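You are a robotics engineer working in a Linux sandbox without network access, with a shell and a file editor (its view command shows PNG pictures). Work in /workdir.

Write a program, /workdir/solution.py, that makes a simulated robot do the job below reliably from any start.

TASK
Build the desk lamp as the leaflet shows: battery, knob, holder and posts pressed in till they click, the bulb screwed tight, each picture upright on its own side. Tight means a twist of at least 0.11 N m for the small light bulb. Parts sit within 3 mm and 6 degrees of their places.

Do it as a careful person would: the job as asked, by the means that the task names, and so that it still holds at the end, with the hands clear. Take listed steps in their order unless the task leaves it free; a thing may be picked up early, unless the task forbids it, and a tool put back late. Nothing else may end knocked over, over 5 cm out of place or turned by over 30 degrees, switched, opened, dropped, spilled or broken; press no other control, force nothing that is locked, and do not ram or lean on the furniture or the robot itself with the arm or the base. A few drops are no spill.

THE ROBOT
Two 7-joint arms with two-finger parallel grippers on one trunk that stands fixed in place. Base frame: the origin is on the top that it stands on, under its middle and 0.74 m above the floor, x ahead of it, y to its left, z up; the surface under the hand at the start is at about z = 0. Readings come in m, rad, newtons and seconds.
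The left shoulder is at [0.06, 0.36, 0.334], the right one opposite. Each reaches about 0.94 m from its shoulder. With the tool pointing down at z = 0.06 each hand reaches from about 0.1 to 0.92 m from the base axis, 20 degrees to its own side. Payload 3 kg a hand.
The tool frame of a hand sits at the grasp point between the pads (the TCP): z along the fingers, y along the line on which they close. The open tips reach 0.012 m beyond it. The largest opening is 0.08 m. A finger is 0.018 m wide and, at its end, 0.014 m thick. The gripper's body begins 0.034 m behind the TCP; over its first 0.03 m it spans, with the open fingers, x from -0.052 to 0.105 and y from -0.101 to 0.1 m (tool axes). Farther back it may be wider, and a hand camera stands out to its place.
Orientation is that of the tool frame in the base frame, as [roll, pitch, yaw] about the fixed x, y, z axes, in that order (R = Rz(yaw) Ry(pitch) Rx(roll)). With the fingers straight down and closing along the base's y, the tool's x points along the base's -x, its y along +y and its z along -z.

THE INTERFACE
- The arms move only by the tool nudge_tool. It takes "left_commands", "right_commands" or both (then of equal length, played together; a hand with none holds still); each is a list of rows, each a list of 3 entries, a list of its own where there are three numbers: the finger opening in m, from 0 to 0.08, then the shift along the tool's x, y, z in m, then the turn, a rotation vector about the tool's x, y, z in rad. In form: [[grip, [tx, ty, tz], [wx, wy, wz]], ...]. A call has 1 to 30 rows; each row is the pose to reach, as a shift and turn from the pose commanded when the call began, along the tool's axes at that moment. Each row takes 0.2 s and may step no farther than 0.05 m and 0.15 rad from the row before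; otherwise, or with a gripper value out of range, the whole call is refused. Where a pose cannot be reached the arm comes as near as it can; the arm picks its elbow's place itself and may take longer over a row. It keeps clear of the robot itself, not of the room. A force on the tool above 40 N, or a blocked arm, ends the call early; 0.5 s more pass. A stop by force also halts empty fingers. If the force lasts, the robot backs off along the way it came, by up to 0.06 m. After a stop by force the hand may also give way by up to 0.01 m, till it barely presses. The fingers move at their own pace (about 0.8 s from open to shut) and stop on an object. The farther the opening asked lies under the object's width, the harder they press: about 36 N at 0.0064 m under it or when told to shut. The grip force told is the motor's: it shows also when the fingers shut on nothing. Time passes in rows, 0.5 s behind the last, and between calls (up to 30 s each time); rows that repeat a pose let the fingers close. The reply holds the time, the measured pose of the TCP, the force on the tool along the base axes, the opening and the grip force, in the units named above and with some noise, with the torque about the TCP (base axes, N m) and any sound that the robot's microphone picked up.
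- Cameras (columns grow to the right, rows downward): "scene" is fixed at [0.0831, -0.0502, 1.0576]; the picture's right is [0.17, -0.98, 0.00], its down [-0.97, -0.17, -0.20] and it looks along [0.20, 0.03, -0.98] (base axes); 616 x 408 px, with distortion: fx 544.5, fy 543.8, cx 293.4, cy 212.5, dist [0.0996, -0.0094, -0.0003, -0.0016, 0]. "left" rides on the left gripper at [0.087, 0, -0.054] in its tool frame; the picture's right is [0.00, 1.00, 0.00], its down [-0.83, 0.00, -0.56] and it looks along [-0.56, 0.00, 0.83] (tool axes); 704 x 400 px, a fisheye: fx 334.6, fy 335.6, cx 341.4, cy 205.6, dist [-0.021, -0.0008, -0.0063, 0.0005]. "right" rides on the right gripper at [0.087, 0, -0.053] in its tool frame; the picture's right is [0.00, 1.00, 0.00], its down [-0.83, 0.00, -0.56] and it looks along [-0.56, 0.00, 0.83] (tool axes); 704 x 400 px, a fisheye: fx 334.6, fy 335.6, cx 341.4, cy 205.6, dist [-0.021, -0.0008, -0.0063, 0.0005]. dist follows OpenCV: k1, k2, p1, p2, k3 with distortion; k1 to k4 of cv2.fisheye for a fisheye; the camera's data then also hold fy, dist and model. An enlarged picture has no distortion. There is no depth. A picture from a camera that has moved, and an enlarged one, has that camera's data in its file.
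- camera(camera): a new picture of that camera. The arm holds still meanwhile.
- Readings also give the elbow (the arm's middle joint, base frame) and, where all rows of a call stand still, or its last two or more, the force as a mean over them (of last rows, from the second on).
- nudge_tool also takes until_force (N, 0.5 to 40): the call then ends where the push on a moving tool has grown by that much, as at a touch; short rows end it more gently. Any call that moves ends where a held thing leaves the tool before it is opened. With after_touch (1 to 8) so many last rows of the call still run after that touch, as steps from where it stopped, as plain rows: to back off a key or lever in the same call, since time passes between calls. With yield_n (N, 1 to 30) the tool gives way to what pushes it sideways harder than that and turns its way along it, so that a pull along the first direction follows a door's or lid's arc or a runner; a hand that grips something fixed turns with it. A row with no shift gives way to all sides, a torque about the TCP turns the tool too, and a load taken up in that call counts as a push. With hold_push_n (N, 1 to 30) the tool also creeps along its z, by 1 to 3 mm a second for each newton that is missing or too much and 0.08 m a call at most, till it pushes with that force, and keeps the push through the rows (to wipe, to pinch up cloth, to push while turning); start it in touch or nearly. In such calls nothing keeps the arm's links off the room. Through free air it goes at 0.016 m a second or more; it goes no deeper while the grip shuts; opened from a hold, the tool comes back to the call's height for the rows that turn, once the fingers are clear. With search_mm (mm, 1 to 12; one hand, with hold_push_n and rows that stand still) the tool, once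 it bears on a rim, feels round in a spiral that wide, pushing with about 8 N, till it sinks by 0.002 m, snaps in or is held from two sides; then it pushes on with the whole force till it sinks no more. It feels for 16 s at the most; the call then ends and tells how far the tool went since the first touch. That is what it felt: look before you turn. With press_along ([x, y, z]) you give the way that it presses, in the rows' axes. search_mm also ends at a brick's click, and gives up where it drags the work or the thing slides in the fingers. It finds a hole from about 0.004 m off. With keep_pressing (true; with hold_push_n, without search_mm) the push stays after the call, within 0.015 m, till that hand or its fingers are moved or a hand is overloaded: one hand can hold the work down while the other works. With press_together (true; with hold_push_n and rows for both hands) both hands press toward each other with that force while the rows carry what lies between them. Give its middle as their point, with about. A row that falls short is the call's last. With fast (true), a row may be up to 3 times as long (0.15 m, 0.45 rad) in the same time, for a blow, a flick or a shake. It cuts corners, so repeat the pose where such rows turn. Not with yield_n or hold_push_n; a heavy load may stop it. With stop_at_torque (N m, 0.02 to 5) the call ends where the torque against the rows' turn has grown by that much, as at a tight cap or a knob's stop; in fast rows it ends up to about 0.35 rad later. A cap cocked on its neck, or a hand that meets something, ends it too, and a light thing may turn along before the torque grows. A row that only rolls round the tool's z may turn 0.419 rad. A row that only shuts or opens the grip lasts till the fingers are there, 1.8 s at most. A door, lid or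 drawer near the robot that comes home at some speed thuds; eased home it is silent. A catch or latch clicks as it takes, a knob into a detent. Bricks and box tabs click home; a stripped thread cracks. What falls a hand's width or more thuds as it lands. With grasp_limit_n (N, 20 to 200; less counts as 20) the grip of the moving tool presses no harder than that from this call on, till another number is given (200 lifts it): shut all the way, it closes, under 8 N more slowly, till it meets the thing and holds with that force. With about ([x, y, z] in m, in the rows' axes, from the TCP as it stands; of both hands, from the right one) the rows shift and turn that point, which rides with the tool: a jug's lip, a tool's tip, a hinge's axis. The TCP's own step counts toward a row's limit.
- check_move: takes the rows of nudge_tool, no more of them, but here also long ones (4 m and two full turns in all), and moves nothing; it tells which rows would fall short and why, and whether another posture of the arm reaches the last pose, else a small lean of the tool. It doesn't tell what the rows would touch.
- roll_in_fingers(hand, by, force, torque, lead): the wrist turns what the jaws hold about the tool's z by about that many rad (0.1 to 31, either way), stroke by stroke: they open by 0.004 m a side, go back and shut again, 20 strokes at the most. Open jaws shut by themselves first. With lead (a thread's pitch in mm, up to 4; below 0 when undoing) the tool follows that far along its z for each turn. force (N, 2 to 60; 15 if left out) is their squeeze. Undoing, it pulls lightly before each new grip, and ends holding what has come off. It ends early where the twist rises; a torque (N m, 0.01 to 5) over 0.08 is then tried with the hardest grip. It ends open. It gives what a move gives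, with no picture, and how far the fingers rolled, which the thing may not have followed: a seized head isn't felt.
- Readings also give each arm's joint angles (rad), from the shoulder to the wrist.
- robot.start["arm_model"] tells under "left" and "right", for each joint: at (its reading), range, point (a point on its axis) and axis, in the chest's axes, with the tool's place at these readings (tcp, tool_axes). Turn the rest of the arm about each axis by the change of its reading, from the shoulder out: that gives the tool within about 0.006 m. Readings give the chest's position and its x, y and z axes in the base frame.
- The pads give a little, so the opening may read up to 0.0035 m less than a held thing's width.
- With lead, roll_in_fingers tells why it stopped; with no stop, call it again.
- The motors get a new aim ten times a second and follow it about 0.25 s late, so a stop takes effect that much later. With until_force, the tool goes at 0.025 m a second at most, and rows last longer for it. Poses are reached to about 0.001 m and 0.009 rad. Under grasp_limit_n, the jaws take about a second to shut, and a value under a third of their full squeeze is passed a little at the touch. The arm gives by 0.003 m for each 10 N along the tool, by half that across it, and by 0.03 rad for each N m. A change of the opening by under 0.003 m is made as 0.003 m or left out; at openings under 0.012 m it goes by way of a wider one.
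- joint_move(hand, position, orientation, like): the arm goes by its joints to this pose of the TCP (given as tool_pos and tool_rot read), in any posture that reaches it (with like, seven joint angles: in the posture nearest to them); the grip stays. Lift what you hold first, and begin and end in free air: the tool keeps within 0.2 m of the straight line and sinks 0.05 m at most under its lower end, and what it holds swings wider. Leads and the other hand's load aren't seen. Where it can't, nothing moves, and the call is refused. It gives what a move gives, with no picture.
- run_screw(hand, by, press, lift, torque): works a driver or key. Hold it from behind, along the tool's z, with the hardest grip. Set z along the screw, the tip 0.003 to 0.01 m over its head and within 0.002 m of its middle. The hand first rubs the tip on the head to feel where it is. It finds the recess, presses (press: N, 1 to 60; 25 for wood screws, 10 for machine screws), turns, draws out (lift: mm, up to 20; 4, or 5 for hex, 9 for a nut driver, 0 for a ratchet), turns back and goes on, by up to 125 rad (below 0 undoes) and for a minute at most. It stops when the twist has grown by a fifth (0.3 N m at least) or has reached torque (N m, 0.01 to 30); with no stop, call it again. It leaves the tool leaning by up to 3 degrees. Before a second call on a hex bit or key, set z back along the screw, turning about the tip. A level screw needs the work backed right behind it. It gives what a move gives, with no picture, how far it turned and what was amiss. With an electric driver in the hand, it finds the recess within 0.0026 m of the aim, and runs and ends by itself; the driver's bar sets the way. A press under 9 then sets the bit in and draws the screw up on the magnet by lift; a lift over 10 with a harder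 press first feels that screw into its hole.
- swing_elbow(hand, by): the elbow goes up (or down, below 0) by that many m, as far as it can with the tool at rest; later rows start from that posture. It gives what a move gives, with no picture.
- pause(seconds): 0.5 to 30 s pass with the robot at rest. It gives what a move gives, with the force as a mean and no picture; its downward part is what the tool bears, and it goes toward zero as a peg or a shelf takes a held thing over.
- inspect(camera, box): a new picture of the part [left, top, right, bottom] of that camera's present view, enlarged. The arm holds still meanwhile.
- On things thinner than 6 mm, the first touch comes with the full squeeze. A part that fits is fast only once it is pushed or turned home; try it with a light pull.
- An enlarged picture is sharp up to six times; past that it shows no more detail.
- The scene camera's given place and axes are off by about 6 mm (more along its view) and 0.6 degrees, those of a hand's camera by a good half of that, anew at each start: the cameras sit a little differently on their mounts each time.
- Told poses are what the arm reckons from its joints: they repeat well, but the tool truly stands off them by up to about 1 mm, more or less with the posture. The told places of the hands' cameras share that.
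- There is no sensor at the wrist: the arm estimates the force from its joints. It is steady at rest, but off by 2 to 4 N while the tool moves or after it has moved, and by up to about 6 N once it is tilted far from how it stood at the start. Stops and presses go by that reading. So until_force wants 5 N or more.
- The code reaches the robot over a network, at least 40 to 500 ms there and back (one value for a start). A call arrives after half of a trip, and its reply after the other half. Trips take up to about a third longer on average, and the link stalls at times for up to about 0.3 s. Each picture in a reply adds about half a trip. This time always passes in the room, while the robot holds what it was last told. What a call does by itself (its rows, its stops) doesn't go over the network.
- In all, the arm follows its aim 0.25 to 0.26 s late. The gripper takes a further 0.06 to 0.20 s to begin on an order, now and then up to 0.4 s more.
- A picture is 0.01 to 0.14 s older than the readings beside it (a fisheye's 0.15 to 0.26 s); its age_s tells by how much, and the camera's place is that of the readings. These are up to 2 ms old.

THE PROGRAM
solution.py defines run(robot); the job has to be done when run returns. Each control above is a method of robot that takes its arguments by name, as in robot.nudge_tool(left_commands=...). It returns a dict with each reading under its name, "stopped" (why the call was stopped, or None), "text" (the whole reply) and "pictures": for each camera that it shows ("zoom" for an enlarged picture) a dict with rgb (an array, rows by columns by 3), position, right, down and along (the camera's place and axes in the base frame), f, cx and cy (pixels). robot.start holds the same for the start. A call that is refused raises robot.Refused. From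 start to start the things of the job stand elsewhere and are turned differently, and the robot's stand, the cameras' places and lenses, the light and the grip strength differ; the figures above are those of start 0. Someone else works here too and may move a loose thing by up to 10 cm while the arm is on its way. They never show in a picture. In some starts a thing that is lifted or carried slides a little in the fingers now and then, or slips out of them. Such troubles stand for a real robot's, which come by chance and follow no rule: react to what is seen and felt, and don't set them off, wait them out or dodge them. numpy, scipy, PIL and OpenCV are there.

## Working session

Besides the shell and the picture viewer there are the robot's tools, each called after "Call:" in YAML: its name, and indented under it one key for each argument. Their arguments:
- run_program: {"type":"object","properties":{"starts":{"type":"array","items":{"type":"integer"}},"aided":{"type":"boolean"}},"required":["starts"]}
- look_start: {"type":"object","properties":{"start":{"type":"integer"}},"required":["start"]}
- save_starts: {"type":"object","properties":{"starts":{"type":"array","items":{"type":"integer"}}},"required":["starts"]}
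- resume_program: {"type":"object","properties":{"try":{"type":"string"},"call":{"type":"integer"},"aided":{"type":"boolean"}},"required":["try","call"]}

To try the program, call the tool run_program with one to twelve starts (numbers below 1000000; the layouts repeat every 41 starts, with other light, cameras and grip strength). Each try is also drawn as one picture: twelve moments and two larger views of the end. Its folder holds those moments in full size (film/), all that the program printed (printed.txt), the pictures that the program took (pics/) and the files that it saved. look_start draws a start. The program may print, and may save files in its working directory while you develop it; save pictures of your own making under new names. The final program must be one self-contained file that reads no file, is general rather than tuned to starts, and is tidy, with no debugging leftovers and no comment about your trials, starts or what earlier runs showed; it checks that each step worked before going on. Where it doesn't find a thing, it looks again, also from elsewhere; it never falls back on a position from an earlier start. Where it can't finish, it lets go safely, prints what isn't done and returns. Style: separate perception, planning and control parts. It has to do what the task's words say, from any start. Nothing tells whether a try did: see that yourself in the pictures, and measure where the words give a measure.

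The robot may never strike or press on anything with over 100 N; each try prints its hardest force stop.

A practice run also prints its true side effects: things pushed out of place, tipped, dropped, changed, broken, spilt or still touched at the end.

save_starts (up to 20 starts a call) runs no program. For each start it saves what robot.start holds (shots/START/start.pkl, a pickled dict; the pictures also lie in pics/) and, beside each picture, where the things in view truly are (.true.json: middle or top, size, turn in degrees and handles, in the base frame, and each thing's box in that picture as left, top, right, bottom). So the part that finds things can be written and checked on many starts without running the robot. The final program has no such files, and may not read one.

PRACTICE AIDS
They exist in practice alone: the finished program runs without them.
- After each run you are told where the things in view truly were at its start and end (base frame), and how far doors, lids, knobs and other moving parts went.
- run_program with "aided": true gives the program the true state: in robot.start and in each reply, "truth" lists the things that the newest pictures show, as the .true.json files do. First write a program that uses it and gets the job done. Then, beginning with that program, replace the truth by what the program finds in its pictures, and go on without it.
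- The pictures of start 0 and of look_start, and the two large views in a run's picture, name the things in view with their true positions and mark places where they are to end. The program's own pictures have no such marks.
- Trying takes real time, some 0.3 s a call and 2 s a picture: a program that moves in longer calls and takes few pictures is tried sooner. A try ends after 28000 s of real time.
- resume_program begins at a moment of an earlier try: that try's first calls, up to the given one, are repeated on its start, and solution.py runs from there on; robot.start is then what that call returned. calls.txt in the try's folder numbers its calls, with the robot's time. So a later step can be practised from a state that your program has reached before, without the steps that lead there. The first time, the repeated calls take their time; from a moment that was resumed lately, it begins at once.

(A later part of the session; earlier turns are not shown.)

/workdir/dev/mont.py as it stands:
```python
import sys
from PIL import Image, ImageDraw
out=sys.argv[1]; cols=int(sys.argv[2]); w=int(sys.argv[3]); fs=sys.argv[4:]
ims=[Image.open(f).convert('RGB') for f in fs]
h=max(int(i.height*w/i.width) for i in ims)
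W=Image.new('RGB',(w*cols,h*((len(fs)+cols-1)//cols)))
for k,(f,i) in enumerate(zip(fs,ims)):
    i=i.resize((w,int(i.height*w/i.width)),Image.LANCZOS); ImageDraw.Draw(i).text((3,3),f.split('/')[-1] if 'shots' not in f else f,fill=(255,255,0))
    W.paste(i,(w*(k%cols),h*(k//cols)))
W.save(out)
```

View /workdir/tmp/a.png

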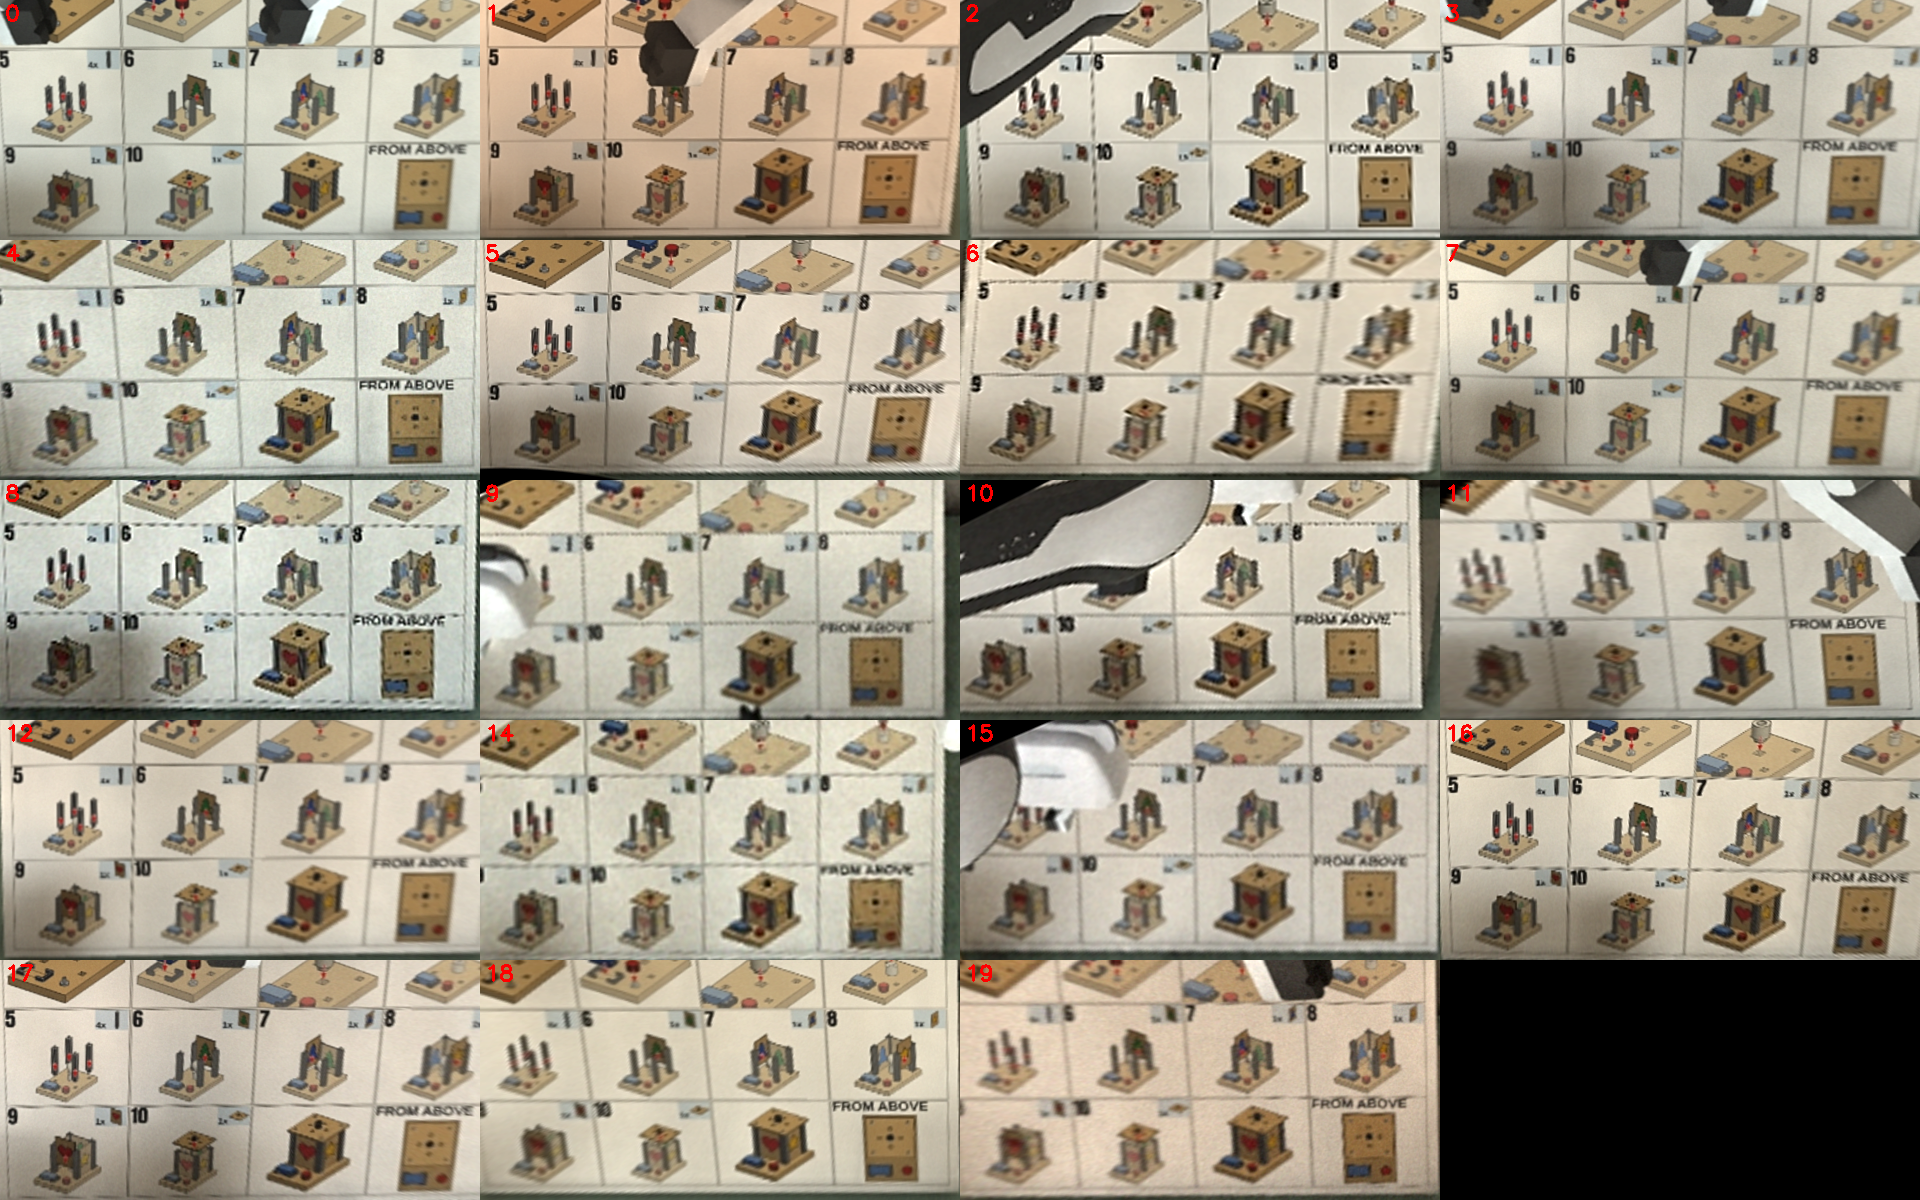

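Call:
run_program:
  starts: [0]
  aided: true

```text
start 0: the program ran to its end; ended at 33 s after 25 calls; force stops 0; side effects: none; picture: runs/004_start0/film.png
truly, at the start (base frame, m): lamp base middle [0.305, 0.003, 0.018], turned 52.0 degrees; green tree panel middle [0.414, 0.423, 0.059], turned -86.0 degrees; blue rocket panel middle [0.427, 0.259, 0.059], turned -86.0 degrees; yellow star panel middle [0.433, 0.178, 0.059], turned -86.0 degrees; red heart panel middle [0.418, 0.341, 0.059], turned -86.0 degrees; lamp roof middle [0.231, 0.255, 0.012], turned 115.0 degrees; corner post middle [0.356, -0.197, 0.072], turned -97.0 degrees; corner post middle [0.349, -0.249, 0.072], turned -97.0 degrees; corner post middle [0.343, -0.3, 0.072], turned -97.0 degrees; corner post middle [0.337, -0.352, 0.072], turned -97.0 degrees; bulb holder middle [0.471, 0.008, 0.014], turned 163.0 degrees; small light bulb middle [0.495, -0.146, 0.014], turned -75.0 degrees; lamp battery middle [0.079, -0.183, 0.009], turned 120.0 degrees; dimmer knob middle [0.419, -0.277, 0.009], turned -51.0 degrees; lamp leaflet middle [0.652, -0.013, 0.133], turned -90.0 degrees; lamp parts stand middle [0.311, -0.27, 0.009], turned -97.0 degrees
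truly, at the end (base frame, m): lamp base middle [0.305, 0.003, 0.018], turned 52.0 degrees; green tree panel middle [0.414, 0.423, 0.059], turned -86.0 degrees; blue rocket panel middle [0.427, 0.259, 0.059], turned -86.0 degrees; yellow star panel middle [0.433, 0.178, 0.059], turned -86.0 degrees; red heart panel middle [0.418, 0.341, 0.059], turned -86.0 degrees; lamp roof middle [0.231, 0.255, 0.012], turned 115.0 degrees; corner post middle [0.356, -0.197, 0.072], turned -97.0 degrees; corner post middle [0.349, -0.249, 0.072], turned -97.0 degrees; corner post middle [0.343, -0.3, 0.072], turned -97.0 degrees; corner post middle [0.337, -0.352, 0.072], turned -97.0 degrees; bulb holder middle [0.471, 0.008, 0.014], turned 163.0 degrees; small light bulb middle [0.495, -0.146, 0.014], turned -75.0 degrees; lamp battery middle [0.079, -0.183, 0.009], turned 120.0 degrees; dimmer knob middle [0.419, -0.277, 0.009], turned -51.0 degrees; lamp leaflet middle [0.652, -0.013, 0.133], turned -90.0 degrees; panel stand middle [0.422, 0.3, 0.01], turned -86.0 degrees
go left [0.45 0.2  0.4 ] err [ 0.1  0.4 -0.6] 0.0049 None 1.8 []
go right [ 0.3  -0.2   0.25] err [-0.3 -0.5 -0.1] 0.0044 None 3.5 []
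go right [ 0.1631 -0.1254  0.1933] err [-0.   0.3  0.4] 0.0073 None 5.8 []
go right [ 0.3 -0.2  0.3] err [-0.5 -1.9 -0.4] 0.0145 None 8.4 []
go right [ 0.35 -0.25  0.4 ] err [0.1 0.8 0.1] 0.0055 None 9.7 []
go left [0.4  0.12 0.4 ] err [-0.6  0.2  0.5] 0.003 None 10.9 []
go right [0.4    0.0054 0.7041] err [-0.7  1.7 -0.3] 0.0067 None 14.1 []
go right [ 0.4    -0.1463  0.5021] err [-0.9 -0.1 -1. ] 0.0089 None 16.3 []
go left [0.4  0.12 0.4 ] err [ 0.  -0.2 -0.1] 0.0054 None 20.0 []
go left [0.4  0.12 0.4 ] err [ 0.6  0.2 -0.3] 0.0063 None 22.5 []
go left [0.4  0.12 0.4 ] err [-0.3 -0.1  0.4] 0.0076 None 24.7 []
go left [0.4  0.12 0.4 ] err [-0.3 -0.1  0.4] 0.0059 None 25.5 []
go left [0.4  0.12 0.4 ] err [ 0.5 -0.6  0.3] 0.0676 None 28.3 []
go left [0.4  0.12 0.4 ] err [0.2 1.  0. ] 0.0026 None 31.7 []
go left [0.4  0.12 0.4 ] err [-0.7 -0.4 -0.2] 0.0022 None 32.6 []
```

```bash
cd /workdir/runs/004_start0; python3 ../../dev/mont.py ../../tmp/a.png 4 480 bat_a.png hand_side.png fin_side.png hand_front.png fin_front.png fin_obl.png fin_front30.png fin_a.png fin_b.png fin_own.png ../003_start0/panel_top.png ../003_start0/roof_obl.png
```

```text
(no output)
```

View /workdir/tmp/a.png

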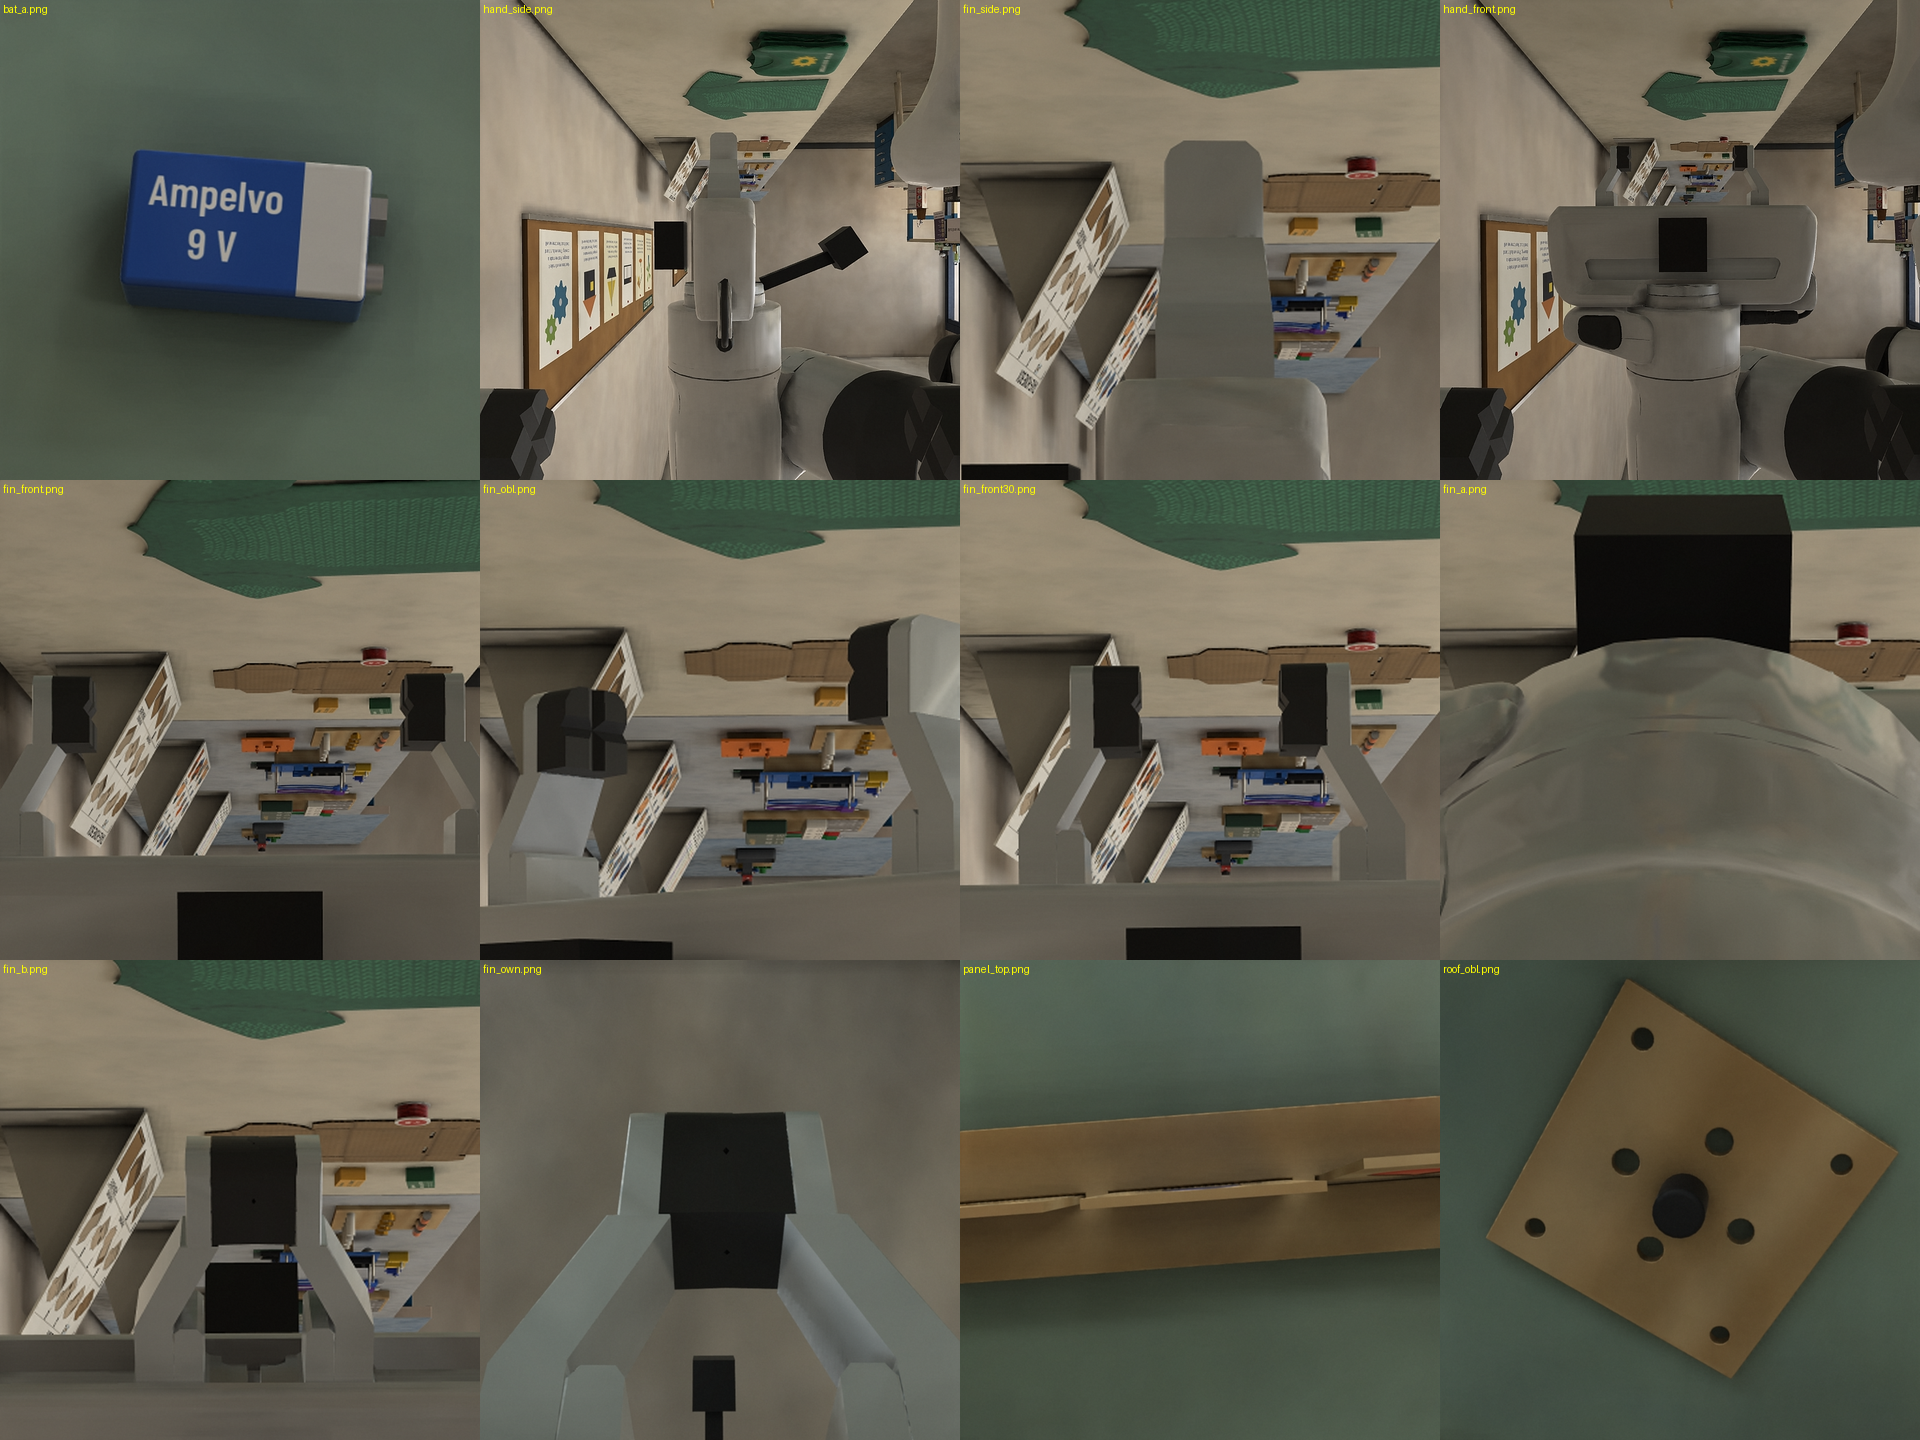

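```bash
cd /workdir; cat > dev/p0_geo.py <<'EOF'
import math
from dataclasses import dataclass, field

import cv2
import numpy as np
from scipy.spatial import ConvexHull
from scipy.spatial.transform import Rotation

MM = 1e-3
HANDS = ("left", "right")
OTHER = {"left": "right", "right": "left"}


# ======================================================================================
# Geometry: poses are 4 x 4 matrices, lengths are metres, angles are radians
# ======================================================================================

def shift(x=0.0, y=0.0, z=0.0):
    pose = np.eye(4)
    pose[:3, 3] = x, y, z
    return pose


def turn(x=0.0, y=0.0, z=0.0):
    """The pose of a rotation vector."""
    pose = np.eye(4)
    pose[:3, :3] = cv2.Rodrigues(np.array([x, y, z], float))[0]
    return pose


def flat_pose(x, y, yaw, z=0.0):
    return shift(x, y, z) @ turn(z=yaw)


def step_pose(step):
    """The pose of a six-vector: a shift, then a rotation vector."""
    return shift(*step[:3]) @ turn(*step[3:])


def step_of(pose):
    return np.r_[pose[:3, 3], Rotation.from_matrix(pose[:3, :3]).as_rotvec()]


def inv(pose):
    out = np.eye(4)
    out[:3, :3] = pose[:3, :3].T
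    out[:3, 3] = -pose[:3, :3].T @ pose[:3, 3]
    return out


def apply(pose, points):
    return np.asarray(points, float) @ pose[:3, :3].T + pose[:3, 3]


def unit(v):
    return v / np.maximum(np.linalg.norm(v, axis=-1, keepdims=True), 1e-12)


def gap(a, b):
    """Distance and angle between two poses."""
    step = step_of(inv(a) @ b)
    return float(np.linalg.norm(step[:3])), float(np.linalg.norm(step[3:]))


def yaw_of(pose):
    return math.atan2(pose[1, 0], pose[0, 0])


def lean_of(pose):
    """Angle between a pose's z axis and the vertical."""
    return math.acos(np.clip(pose[2, 2], -1, 1))


FINGERS_DOWN = turn(y=math.pi)
EOF
cat > dev/kin.py <<'EOF'
class Chain:
    """Kinematics of one arm, from the model that the robot tells."""

    def __init__(self, start, hand):
        model = start["arm_model"][hand]
        chest = np.array(start["chest position"])
        self.at = np.array(model["at"])
        self.low, self.high = np.array(model["range"]).T
        self.points = np.array(model["point"]) + chest
        self.axes = unit(np.array(model["axis"]))
        self.tool = shift(*(np.array(model["tcp"]) + chest))
        self.tool[:3, :3] = Rotation.from_matrix(np.array(model["tool_axes"]).T).as_matrix()
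        self.cross = np.cross(np.eye(3), self.axes[:, None, :])

    def links(self, q):
        """How each of the seven links is displaced at the postures q (n x 7): n x 7 x 4 x 4."""
        angle = (np.atleast_2d(q) - self.at)[..., None, None]
        out = np.zeros(angle.shape[:2] + (4, 4))
        rot = np.eye(3) + np.sin(angle) * self.cross + (1 - np.cos(angle)) * (self.cross @ self.cross)
        out[..., :3, :3] = rot
        out[..., :3, 3] = self.points - np.einsum("njab,jb->nja", rot, self.points)
        out[..., 3, 3] = 1
        for j in range(1, 7):
            out[:, j] = out[:, j - 1] @ out[:, j]
        return out

    def tool_at(self, q):
        return self.links(q)[:, 6] @ self.tool

    def solve(self, goals, seeds, rounds=40):
        q = np.array(np.broadcast_to(seeds, (len(goals), 7)))
        for _ in range(rounds):
            links = self.links(q)
            tool = links[:, 6] @ self.tool
            rot = Rotation.from_matrix(goals[:, :3, :3] @ tool[:, :3, :3].transpose(0, 2, 1)).as_rotvec()
            miss = np.c_[goals[:, :3, 3] - tool[:, :3, 3], 0.3 * rot]
            axes = np.einsum("njab,jb->nja", links[..., :3, :3], self.axes)
            points = np.einsum("njab,jb->nja", links[..., :3, :3], self.points) + links[..., :3, 3]
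            jac = np.concatenate([np.cross(axes, tool[:, None, :3, 3] - points), 0.3 * axes], 2)
            gram = jac.transpose(0, 2, 1) @ jac + 1e-4 * np.eye(6)
            step = (jac @ np.linalg.solve(gram, miss[..., None]))[..., 0]
            step *= np.minimum(1, 0.4 / (np.abs(step).max(1, keepdims=True) + 1e-9))
            q = np.clip(q + step, self.low + 0.05, self.high - 0.05)
        return q, np.linalg.norm(miss, axis=1) < 5e-4
EOF
cat dev/p0_geo.py dev/kin.py > solution.py; cat >> solution.py <<'EOF'
import time
def run(robot):
    np.set_printoptions(precision=4,suppress=True,linewidth=160)
    C={h:Chain(robot.start,h) for h in HANDS}
    S={'r':robot.start}
    def pose(h):
        r=S['r']; T=shift(*r[h+'_tool_pos']); T[:3,:3]=Rotation.from_euler('xyz',r[h+'_tool_rot']).as_matrix(); return T
    def jm(h,T,seed=None):
        q0=np.array(S['r'][h+'_joint angles'])
        q,ok=C[h].solve(T[None],q0 if seed is None else seed)
        t0=S['r']['clock']
        try:
            r=robot.joint_move(hand=h,position=T[:3,3].tolist(),orientation=Rotation.from_matrix(T[:3,:3]).as_euler('xyz').tolist(),like=q[0].tolist())
        except robot.Refused as e:
            print('refused',e); return
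        S['r']=r
        q1=np.array(r[h+'_joint angles'])
        print(h,ok,'dt %.1f'%(r['clock']-t0),'q',q1,'dq',np.abs(q1-q[0]).max().round(3),'err',(step_of(inv(T)@pose(h))*1000).round(1),'fk',(step_of(inv(C[h].tool_at(q1)[0])@pose(h))*1000).round(1),r['stopped'])
        return r
    CAM=shift(.087,0,-.054)@turn(y=-.595)
    def lookat(p,t,yaw=None):
        p=np.array(p);z=unit(np.array(t)-p)
        x=-np.array([math.cos(yaw),math.sin(yaw),0]) if yaw is not None else np.array([0,0,-1.])
        y=unit(np.cross(z,x)); T=shift(*p); T[:3,:3]=np.c_[np.cross(y,z),y,z]; return T@inv(CAM)
    r=jm('left',shift(.35,.45,.42)@FINGERS_DOWN); print(r['text'].split('\n')[-3:])
    jm('right',shift(.35,-.4,.42)@FINGERS_DOWN)
    jm('right',lookat([.55,-.15,.5],[.0,0,.35])@turn(z=0)) if False else None
    # look back at the robot
    jm('right',shift(.5,-.15,.45)@turn(z=2.7)@FINGERS_DOWN@turn(y=-.5))
    robot.camera(camera='right')
    jm('right',shift(.4,-.25,.5)@turn(z=-1.0)@FINGERS_DOWN@turn(y=-.3))
    robot.camera(camera='right')
    jm('right',lookat([.33,-.2,.55],[.33,-.2,0],0))
    robot.camera(camera='right')
    jm('right',shift(.35,-.4,.42)@FINGERS_DOWN)
    jm('left',lookat([.33,.25,.55],[.33,.25,0],0))
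    robot.camera(camera='left')
EOF
```

```text
(no output)
```

Call:
run_program:
  starts: [5,9,6]

```text
start 5: the program ran to its end; ended at 17 s after 11 calls; force stops 0; side effects: none; picture: runs/005_start5/film.png
truly, at the start (base frame, m): lamp base middle [0.293, 0.072, 0.018], turned -94.0 degrees; green tree panel middle [0.413, 0.505, 0.059], turned -82.0 degrees; blue rocket panel middle [0.436, 0.342, 0.059], turned -82.0 degrees; yellow star panel middle [0.447, 0.261, 0.059], turned -82.0 degrees; red heart panel middle [0.422, 0.423, 0.059], turned -82.0 degrees; lamp roof middle [0.293, 0.35, 0.012], turned -15.0 degrees; corner post middle [0.4, -0.076, 0.072], turned -79.0 degrees; corner post middle [0.41, -0.127, 0.072], turned -79.0 degrees; corner post middle [0.42, -0.178, 0.072], turned -79.0 degrees; corner post middle [0.43, -0.229, 0.072], turned -79.0 degrees; bulb holder middle [0.143, -0.081, 0.014], turned 28.0 degrees; small light bulb middle [0.454, 0.1, 0.014], turned -79.0 degrees; lamp battery middle [0.529, -0.141, 0.009], turned 69.0 degrees; dimmer knob middle [0.144, -0.006, 0.009], turned -73.0 degrees; lamp leaflet middle [0.633, 0.154, 0.133], turned -87.0 degrees; lamp parts stand middle [0.381, -0.16, 0.009], turned -79.0 degrees
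truly, at the end (base frame, m): lamp base middle [0.293, 0.072, 0.018], turned -94.0 degrees; green tree panel middle [0.413, 0.505, 0.059], turned -82.0 degrees; blue rocket panel middle [0.436, 0.342, 0.059], turned -82.0 degrees; yellow star panel middle [0.447, 0.261, 0.059], turned -82.0 degrees; red heart panel middle [0.422, 0.423, 0.059], turned -82.0 degrees; lamp roof middle [0.293, 0.35, 0.012], turned -15.0 degrees; corner post middle [0.4, -0.076, 0.072], turned -79.0 degrees; corner post middle [0.41, -0.127, 0.072], turned -79.0 degrees; corner post middle [0.42, -0.178, 0.072], turned -79.0 degrees; corner post middle [0.43, -0.229, 0.072], turned -79.0 degrees; bulb holder middle [0.143, -0.081, 0.014], turned 28.0 degrees; small light bulb middle [0.454, 0.1, 0.014], turned -79.0 degrees; lamp battery middle [0.529, -0.141, 0.009], turned 69.0 degrees; dimmer knob middle [0.144, -0.006, 0.009], turned -73.0 degrees
left [ True] dt 2.3 q [-0.093 -0.838 -0.154  2.56  -0.115  1.414 -0.175] dq 0.01 err [-0.3  0.1  0.3  1.6 -0.  -3.6] fk [-0.2 -0.3  0.6  1.   0.9  0. ] None
['chest position: [-0.0001, 0.0001, 0.334]', 'chest axes: [[1.0, 0.0002, 0.0], [-0.0002, 1.0, 0.0], [0.0, 0.0, 1.0]]', 'head pan, tilt: [0.485, 1.201]']
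right [ True] dt 2.0 q [ 0.086 -0.881 -0.162  2.581 -0.124  1.435  0.   ] dq 0.002 err [ 0.9  0.1 -0.1 -1.6  0.  -0.6] fk [ 0.6  0.   0.6  0.3  1.2 -1.5] None
right [ True] dt 3.1 q [ 0.269 -0.654 -0.269  2.377  0.014  1.518 -0.625] dq 1.772 err [  -0.4  231.6   15.   374.3  101.1 1967.9] fk [ 0.4 -0.  -0.1 -0.4 -0.9 -0.1] stopped (right hand): the arm was blocked (forearm on something outside); the commanded pose is now the measured one
right [ True] dt 3.4 q [-0.19  -0.766  0.45   2.297  0.033  1.44   1.162] dq 0.013 err [-0.1  0.1  0.3  3.5  2.  -0.4] fk [ 0.2  0.3 -0.2  0.4 -0.8 -1. ] None
right [ True] dt 2.2 q [ 0.12  -0.291  0.194  2.032  0.234  1.967  0.318] dq 0.003 err [ 0.1  0.3  0.3  1.9  2.  -0.5] fk [ 0.4 -0.2 -0.   0.9 -0.2 -2. ] None
right [ True] dt 1.9 q [-0.031 -0.871 -0.08   2.585 -0.058  1.426 -0.075] dq 0.003 err [ 0.3 -0.6 -0.3 -5.6 -2.   1.6] fk [-0.2 -0.3 -0.6 -1.8 -1.4  2.4] None
left [ True] dt 1.7 q [ 0.068 -0.335  0.147  2.07   0.168  1.986  0.216] dq 0.03 err [ 0.2  0.1 -0.1 -3.6  0.  -3. ] fk [-0.2 -0.   0.1 -1.8  1.  -0.5] None

start 9: the program ran to its end; ended at 23 s after 11 calls; force stops 0; side effects: none; picture: runs/005_start9/film.png
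truly, at the start (base frame, m): lamp base middle [0.17, 0.018, 0.018], turned -72.0 degrees; green tree panel middle [0.387, 0.518, 0.059], turned -77.0 degrees; blue rocket panel middle [0.423, 0.358, 0.059], turned -77.0 degrees; yellow star panel middle [0.441, 0.278, 0.059], turned -77.0 degrees; red heart panel middle [0.402, 0.437, 0.059], turned -77.0 degrees; lamp roof middle [0.261, 0.28, 0.012], turned -173.0 degrees; corner post middle [0.52, 0.025, 0.072], turned -100.0 degrees; corner post middle [0.51, -0.027, 0.072], turned -100.0 degrees; corner post middle [0.501, -0.078, 0.072], turned -100.0 degrees; corner post middle [0.492, -0.129, 0.072], turned -100.0 degrees; bulb holder middle [0.375, 0.105, 0.014], turned -135.0 degrees; small light bulb middle [0.415, -0.201, 0.014], turned 22.0 degrees; lamp battery middle [0.507, -0.293, 0.009], turned 163.0 degrees; dimmer knob middle [0.306, -0.208, 0.009], turned 149.0 degrees; lamp leaflet middle [0.671, 0.081, 0.133], turned -91.0 degrees; panel stand middle [0.412, 0.398, 0.01], turned -77.0 degrees
truly, at the end (base frame, m): lamp base middle [0.17, 0.018, 0.018], turned -72.0 degrees; green tree panel middle [0.387, 0.518, 0.059], turned -77.0 degrees; blue rocket panel middle [0.423, 0.358, 0.059], turned -77.0 degrees; yellow star panel middle [0.441, 0.278, 0.059], turned -77.0 degrees; red heart panel middle [0.402, 0.437, 0.059], turned -77.0 degrees; lamp roof middle [0.261, 0.28, 0.012], turned -173.0 degrees; corner post middle [0.52, 0.025, 0.072], turned -100.0 degrees; corner post middle [0.51, -0.027, 0.072], turned -100.0 degrees; corner post middle [0.501, -0.078, 0.072], turned -100.0 degrees; corner post middle [0.492, -0.129, 0.072], turned -100.0 degrees; bulb holder middle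 [0.375, 0.105, 0.014], turned -135.0 degrees; small light bulb middle [0.415, -0.201, 0.014], turned 22.0 degrees; lamp battery middle [0.507, -0.293, 0.009], turned 163.0 degrees; dimmer knob middle [0.306, -0.208, 0.009], turned 149.0 degrees
left [ True] dt 2.2 q [-0.068 -0.841 -0.173  2.56  -0.131  1.415 -0.166] dq 0.003 err [ 0.3  0.6 -0.3 -1.6 -0.   1.6] fk [ 0.6 -0.4 -0.1 -0.4  1.4 -0.7] None
['right_elbow: [0.1499, -0.3461, 0.6478]', 'chest position: [0.0, 0.0001, 0.334]', 'chest axes: [[1.0, 0.0002, 0.0], [-0.0002, 1.0, 0.0], [0.0, 0.0, 1.0]]']
right [ True] dt 2.5 q [-0.045 -0.869 -0.066  2.583 -0.052  1.426 -0.077] dq 0.004 err [0.4 0.3 0.1 1.6 2.  1.6] fk [ 0.3  0.1  0.5  0.5  2.6 -1.6] None
right [ True] dt 4.2 q [ 0.766 -0.003 -0.469  1.756  0.335  1.763 -2.405] dq 0.137 err [ 0.7 -0.4 -0.   1.9 -1.  -3.2] fk [ 0.  -0.1 -0.8  2.2  1.3  0.7] None
right [False] dt 5.9 q [-0.724 -1.047  0.712  2.276  0.4    1.541  0.791] dq 4.389 err [-0.2 -0.6  0.1 -0.1  5.   1.5] fk [-0.4 -0.3 -0.2 -1.5 -0.2  0.8] None
right [ True] dt 2.7 q [-0.452 -0.38   0.663  2.021  0.328  2.016  0.159] dq 0.03 err [ 0.2  0.2 -0.3 -5.8 -2.   0.3] fk [ 0.4 -0.   0.2  0.9 -0.9  0.5] None
right [ True] dt 2.6 q [-0.485 -0.901  0.248  2.58   0.197  1.449 -0.353] dq 0.016 err [ 0.2 -0.1 -0.2 -1.6 -2.   0.4] fk [-0.3 -0.3 -0.3 -0.1 -0.7  0.2] None
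left [ True] dt 1.9 q [ 0.094 -0.337  0.124  2.073  0.164  1.979  0.222] dq 0.028 err [-0.  -0.2  0.4 -1.8 -5.   0.3] fk [ 0.2 -0.7  0.8 -1.4  2.1  2.9] None

start 6: the program ran to its end; ended at 20 s after 11 calls; force stops 0; side effects: none; picture: runs/005_start6/film.png
truly, at the start (base frame, m): lamp base middle [0.429, 0.062, 0.018], turned -168.0 degrees; green tree panel middle [0.355, 0.531, 0.059], turned -90.0 degrees; blue rocket panel middle [0.356, 0.367, 0.059], turned -90.0 degrees; yellow star panel middle [0.356, 0.285, 0.059], turned -90.0 degrees; red heart panel middle [0.353, 0.449, 0.059], turned -90.0 degrees; lamp roof middle [0.209, 0.227, 0.012], turned -65.0 degrees; corner post middle [0.403, -0.097, 0.072], turned -92.0 degrees; corner post middle [0.401, -0.149, 0.072], turned -92.0 degrees; corner post middle [0.399, -0.201, 0.072], turned -92.0 degrees; corner post middle [0.398, -0.253, 0.072], turned -92.0 degrees; bulb holder middle [0.261, -0.098, 0.014], turned 140.0 degrees; small light bulb middle [0.259, -0.255, 0.014], turned -50.0 degrees; lamp battery middle [0.481, -0.322, 0.009], turned 95.0 degrees; dimmer knob middle [0.276, 0.025, 0.009], turned 127.0 degrees; lamp leaflet middle [0.622, 0.138, 0.133], turned -90.0 degrees; lamp parts stand middle [0.365, -0.174, 0.009], turned -92.0 degrees
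truly, at the end (base frame, m): lamp base middle [0.429, 0.062, 0.018], turned -168.0 degrees; green tree panel middle [0.355, 0.531, 0.059], turned -90.0 degrees; blue rocket panel middle [0.356, 0.367, 0.059], turned -90.0 degrees; yellow star panel middle [0.356, 0.285, 0.059], turned -90.0 degrees; red heart panel middle [0.353, 0.449, 0.059], turned -90.0 degrees; lamp roof middle [0.209, 0.227, 0.012], turned -65.0 degrees; corner post middle [0.403, -0.097, 0.072], turned -92.0 degrees; corner post middle [0.401, -0.149, 0.072], turned -92.0 degrees; corner post middle [0.399, -0.201, 0.072], turned -92.0 degrees; corner post middle [0.398, -0.253, 0.072], turned -92.0 degrees; bulb holder middle [0.261, -0.098, 0.014], turned 140.0 degrees; small light bulb middle [0.259, -0.255, 0.014], turned -50.0 degrees; lamp battery middle [0.481, -0.322, 0.009], turned 95.0 degrees; dimmer knob middle [0.276, 0.025, 0.009], turned 127.0 degrees
left [ True] dt 2.4 q [-0.122 -0.84  -0.134  2.564 -0.098  1.408 -0.195] dq 0.004 err [ 0.6  0.1 -0.1  1.6 -5.   0.4] fk [ 0.7 -0.3  0.4 -0.1  1.5  1.8] None
['right_elbow: [0.0629, -0.352, 0.6609]', 'chest position: [0.0001, 0.0001, 0.334]', 'chest axes: [[1.0, 0.0002, 0.0], [-0.0002, 1.0, 0.0], [0.0, 0.0, 1.0]]']
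right [ True] dt 1.9 q [-0.017 -0.873 -0.086  2.585 -0.068  1.422 -0.063] dq 0.005 err [ 0.  -0.2 -0.1  1.6 -3.  -0.4] fk [ 0.5 -0.5  0.4 -0.3  3.  -0. ] None
right [ True] dt 4.0 q [ 0.808 -0.009 -0.51   1.759  0.333  1.759 -2.403] dq 0.148 err [ 0.3  0.1  0.3  1.9  1.  -3.2] fk [ 0.2  0.2  0.7 -1.9 -0.7  0.9] None
right [False] dt 5.4 q [-0.728 -1.051  0.714  2.278  0.405  1.539  0.787] dq 4.385 err [ 0.1  0.1  0.3 -1.4  3.   0.6] fk [-0.2 -0.1 -0.5 -0.4 -1.2  0.2] None
right [ True] dt 2.2 q [-0.45  -0.38   0.667  2.021  0.319  2.016  0.159] dq 0.038 err [ 0.1 -0.3  0.3  4.7 -2.   1.3] fk [ 0.2 -0.5  0.2 -0.9 -0.1  1.6] None
right [ True] dt 2.0 q [-0.489 -0.901  0.253  2.578  0.197  1.449 -0.356] dq 0.009 err [ 0.1  0.4  0.2  0.4 -0.  -1.6] fk [ 0.2  0.1  0.7 -2.2  1.4  0.8] None
left [ True] dt 1.9 q [ 0.037 -0.335  0.175  2.07   0.173  1.988  0.204] dq 0.034 err [ 0.2  0.1  0.3 -1.9  2.   0.5] fk [ 0.2  0.7  0.   0.8  0.6 -2.2] None
```

```bash
cd /workdir; ls runs/005_start5/pics runs/005_start5/film | tr '\n' ' '; python3 dev/mont.py tmp/a.png 3 640 $(ls runs/005_start{9,6}/pics/00[4-9]*.png | head -6) runs/005_start5/film/04*.png runs/005_start5/film/05*.png runs/005_start5/pics/004*.png runs/005_start5/pics/006*.png runs/005_start5/pics/008*.png runs/005_start5/pics/011*.png
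```

```text
runs/005_start5/film: 00_0s.png 01_0s.png 02_7s.png 03_7s.png 04_7s.png 05_7s.png 06_13s.png 07_13s.png 08_13s.png 09_13s.png 10_17s.png 11_17s.png  runs/005_start5/pics: 000_left.json 000_left.png 000_right.json 000_right.png 000_scene.json 000_scene.png 005_right.json 005_right.png 007_right.json 007_right.png 010_right.json 010_right.png 013_left.json 013_left.png Traceback (most recent call last):
  File "/workdir/dev/mont.py", line 4, in <module>
    ims=[Image.open(f).convert('RGB') for f in fs]
         ~~~~~~~~~~^^^
    fp = builtins.open(filename, "rb")
FileNotFoundError: [Errno 2] No such file or directory: 'runs/005_start5/pics/004*.png'
```

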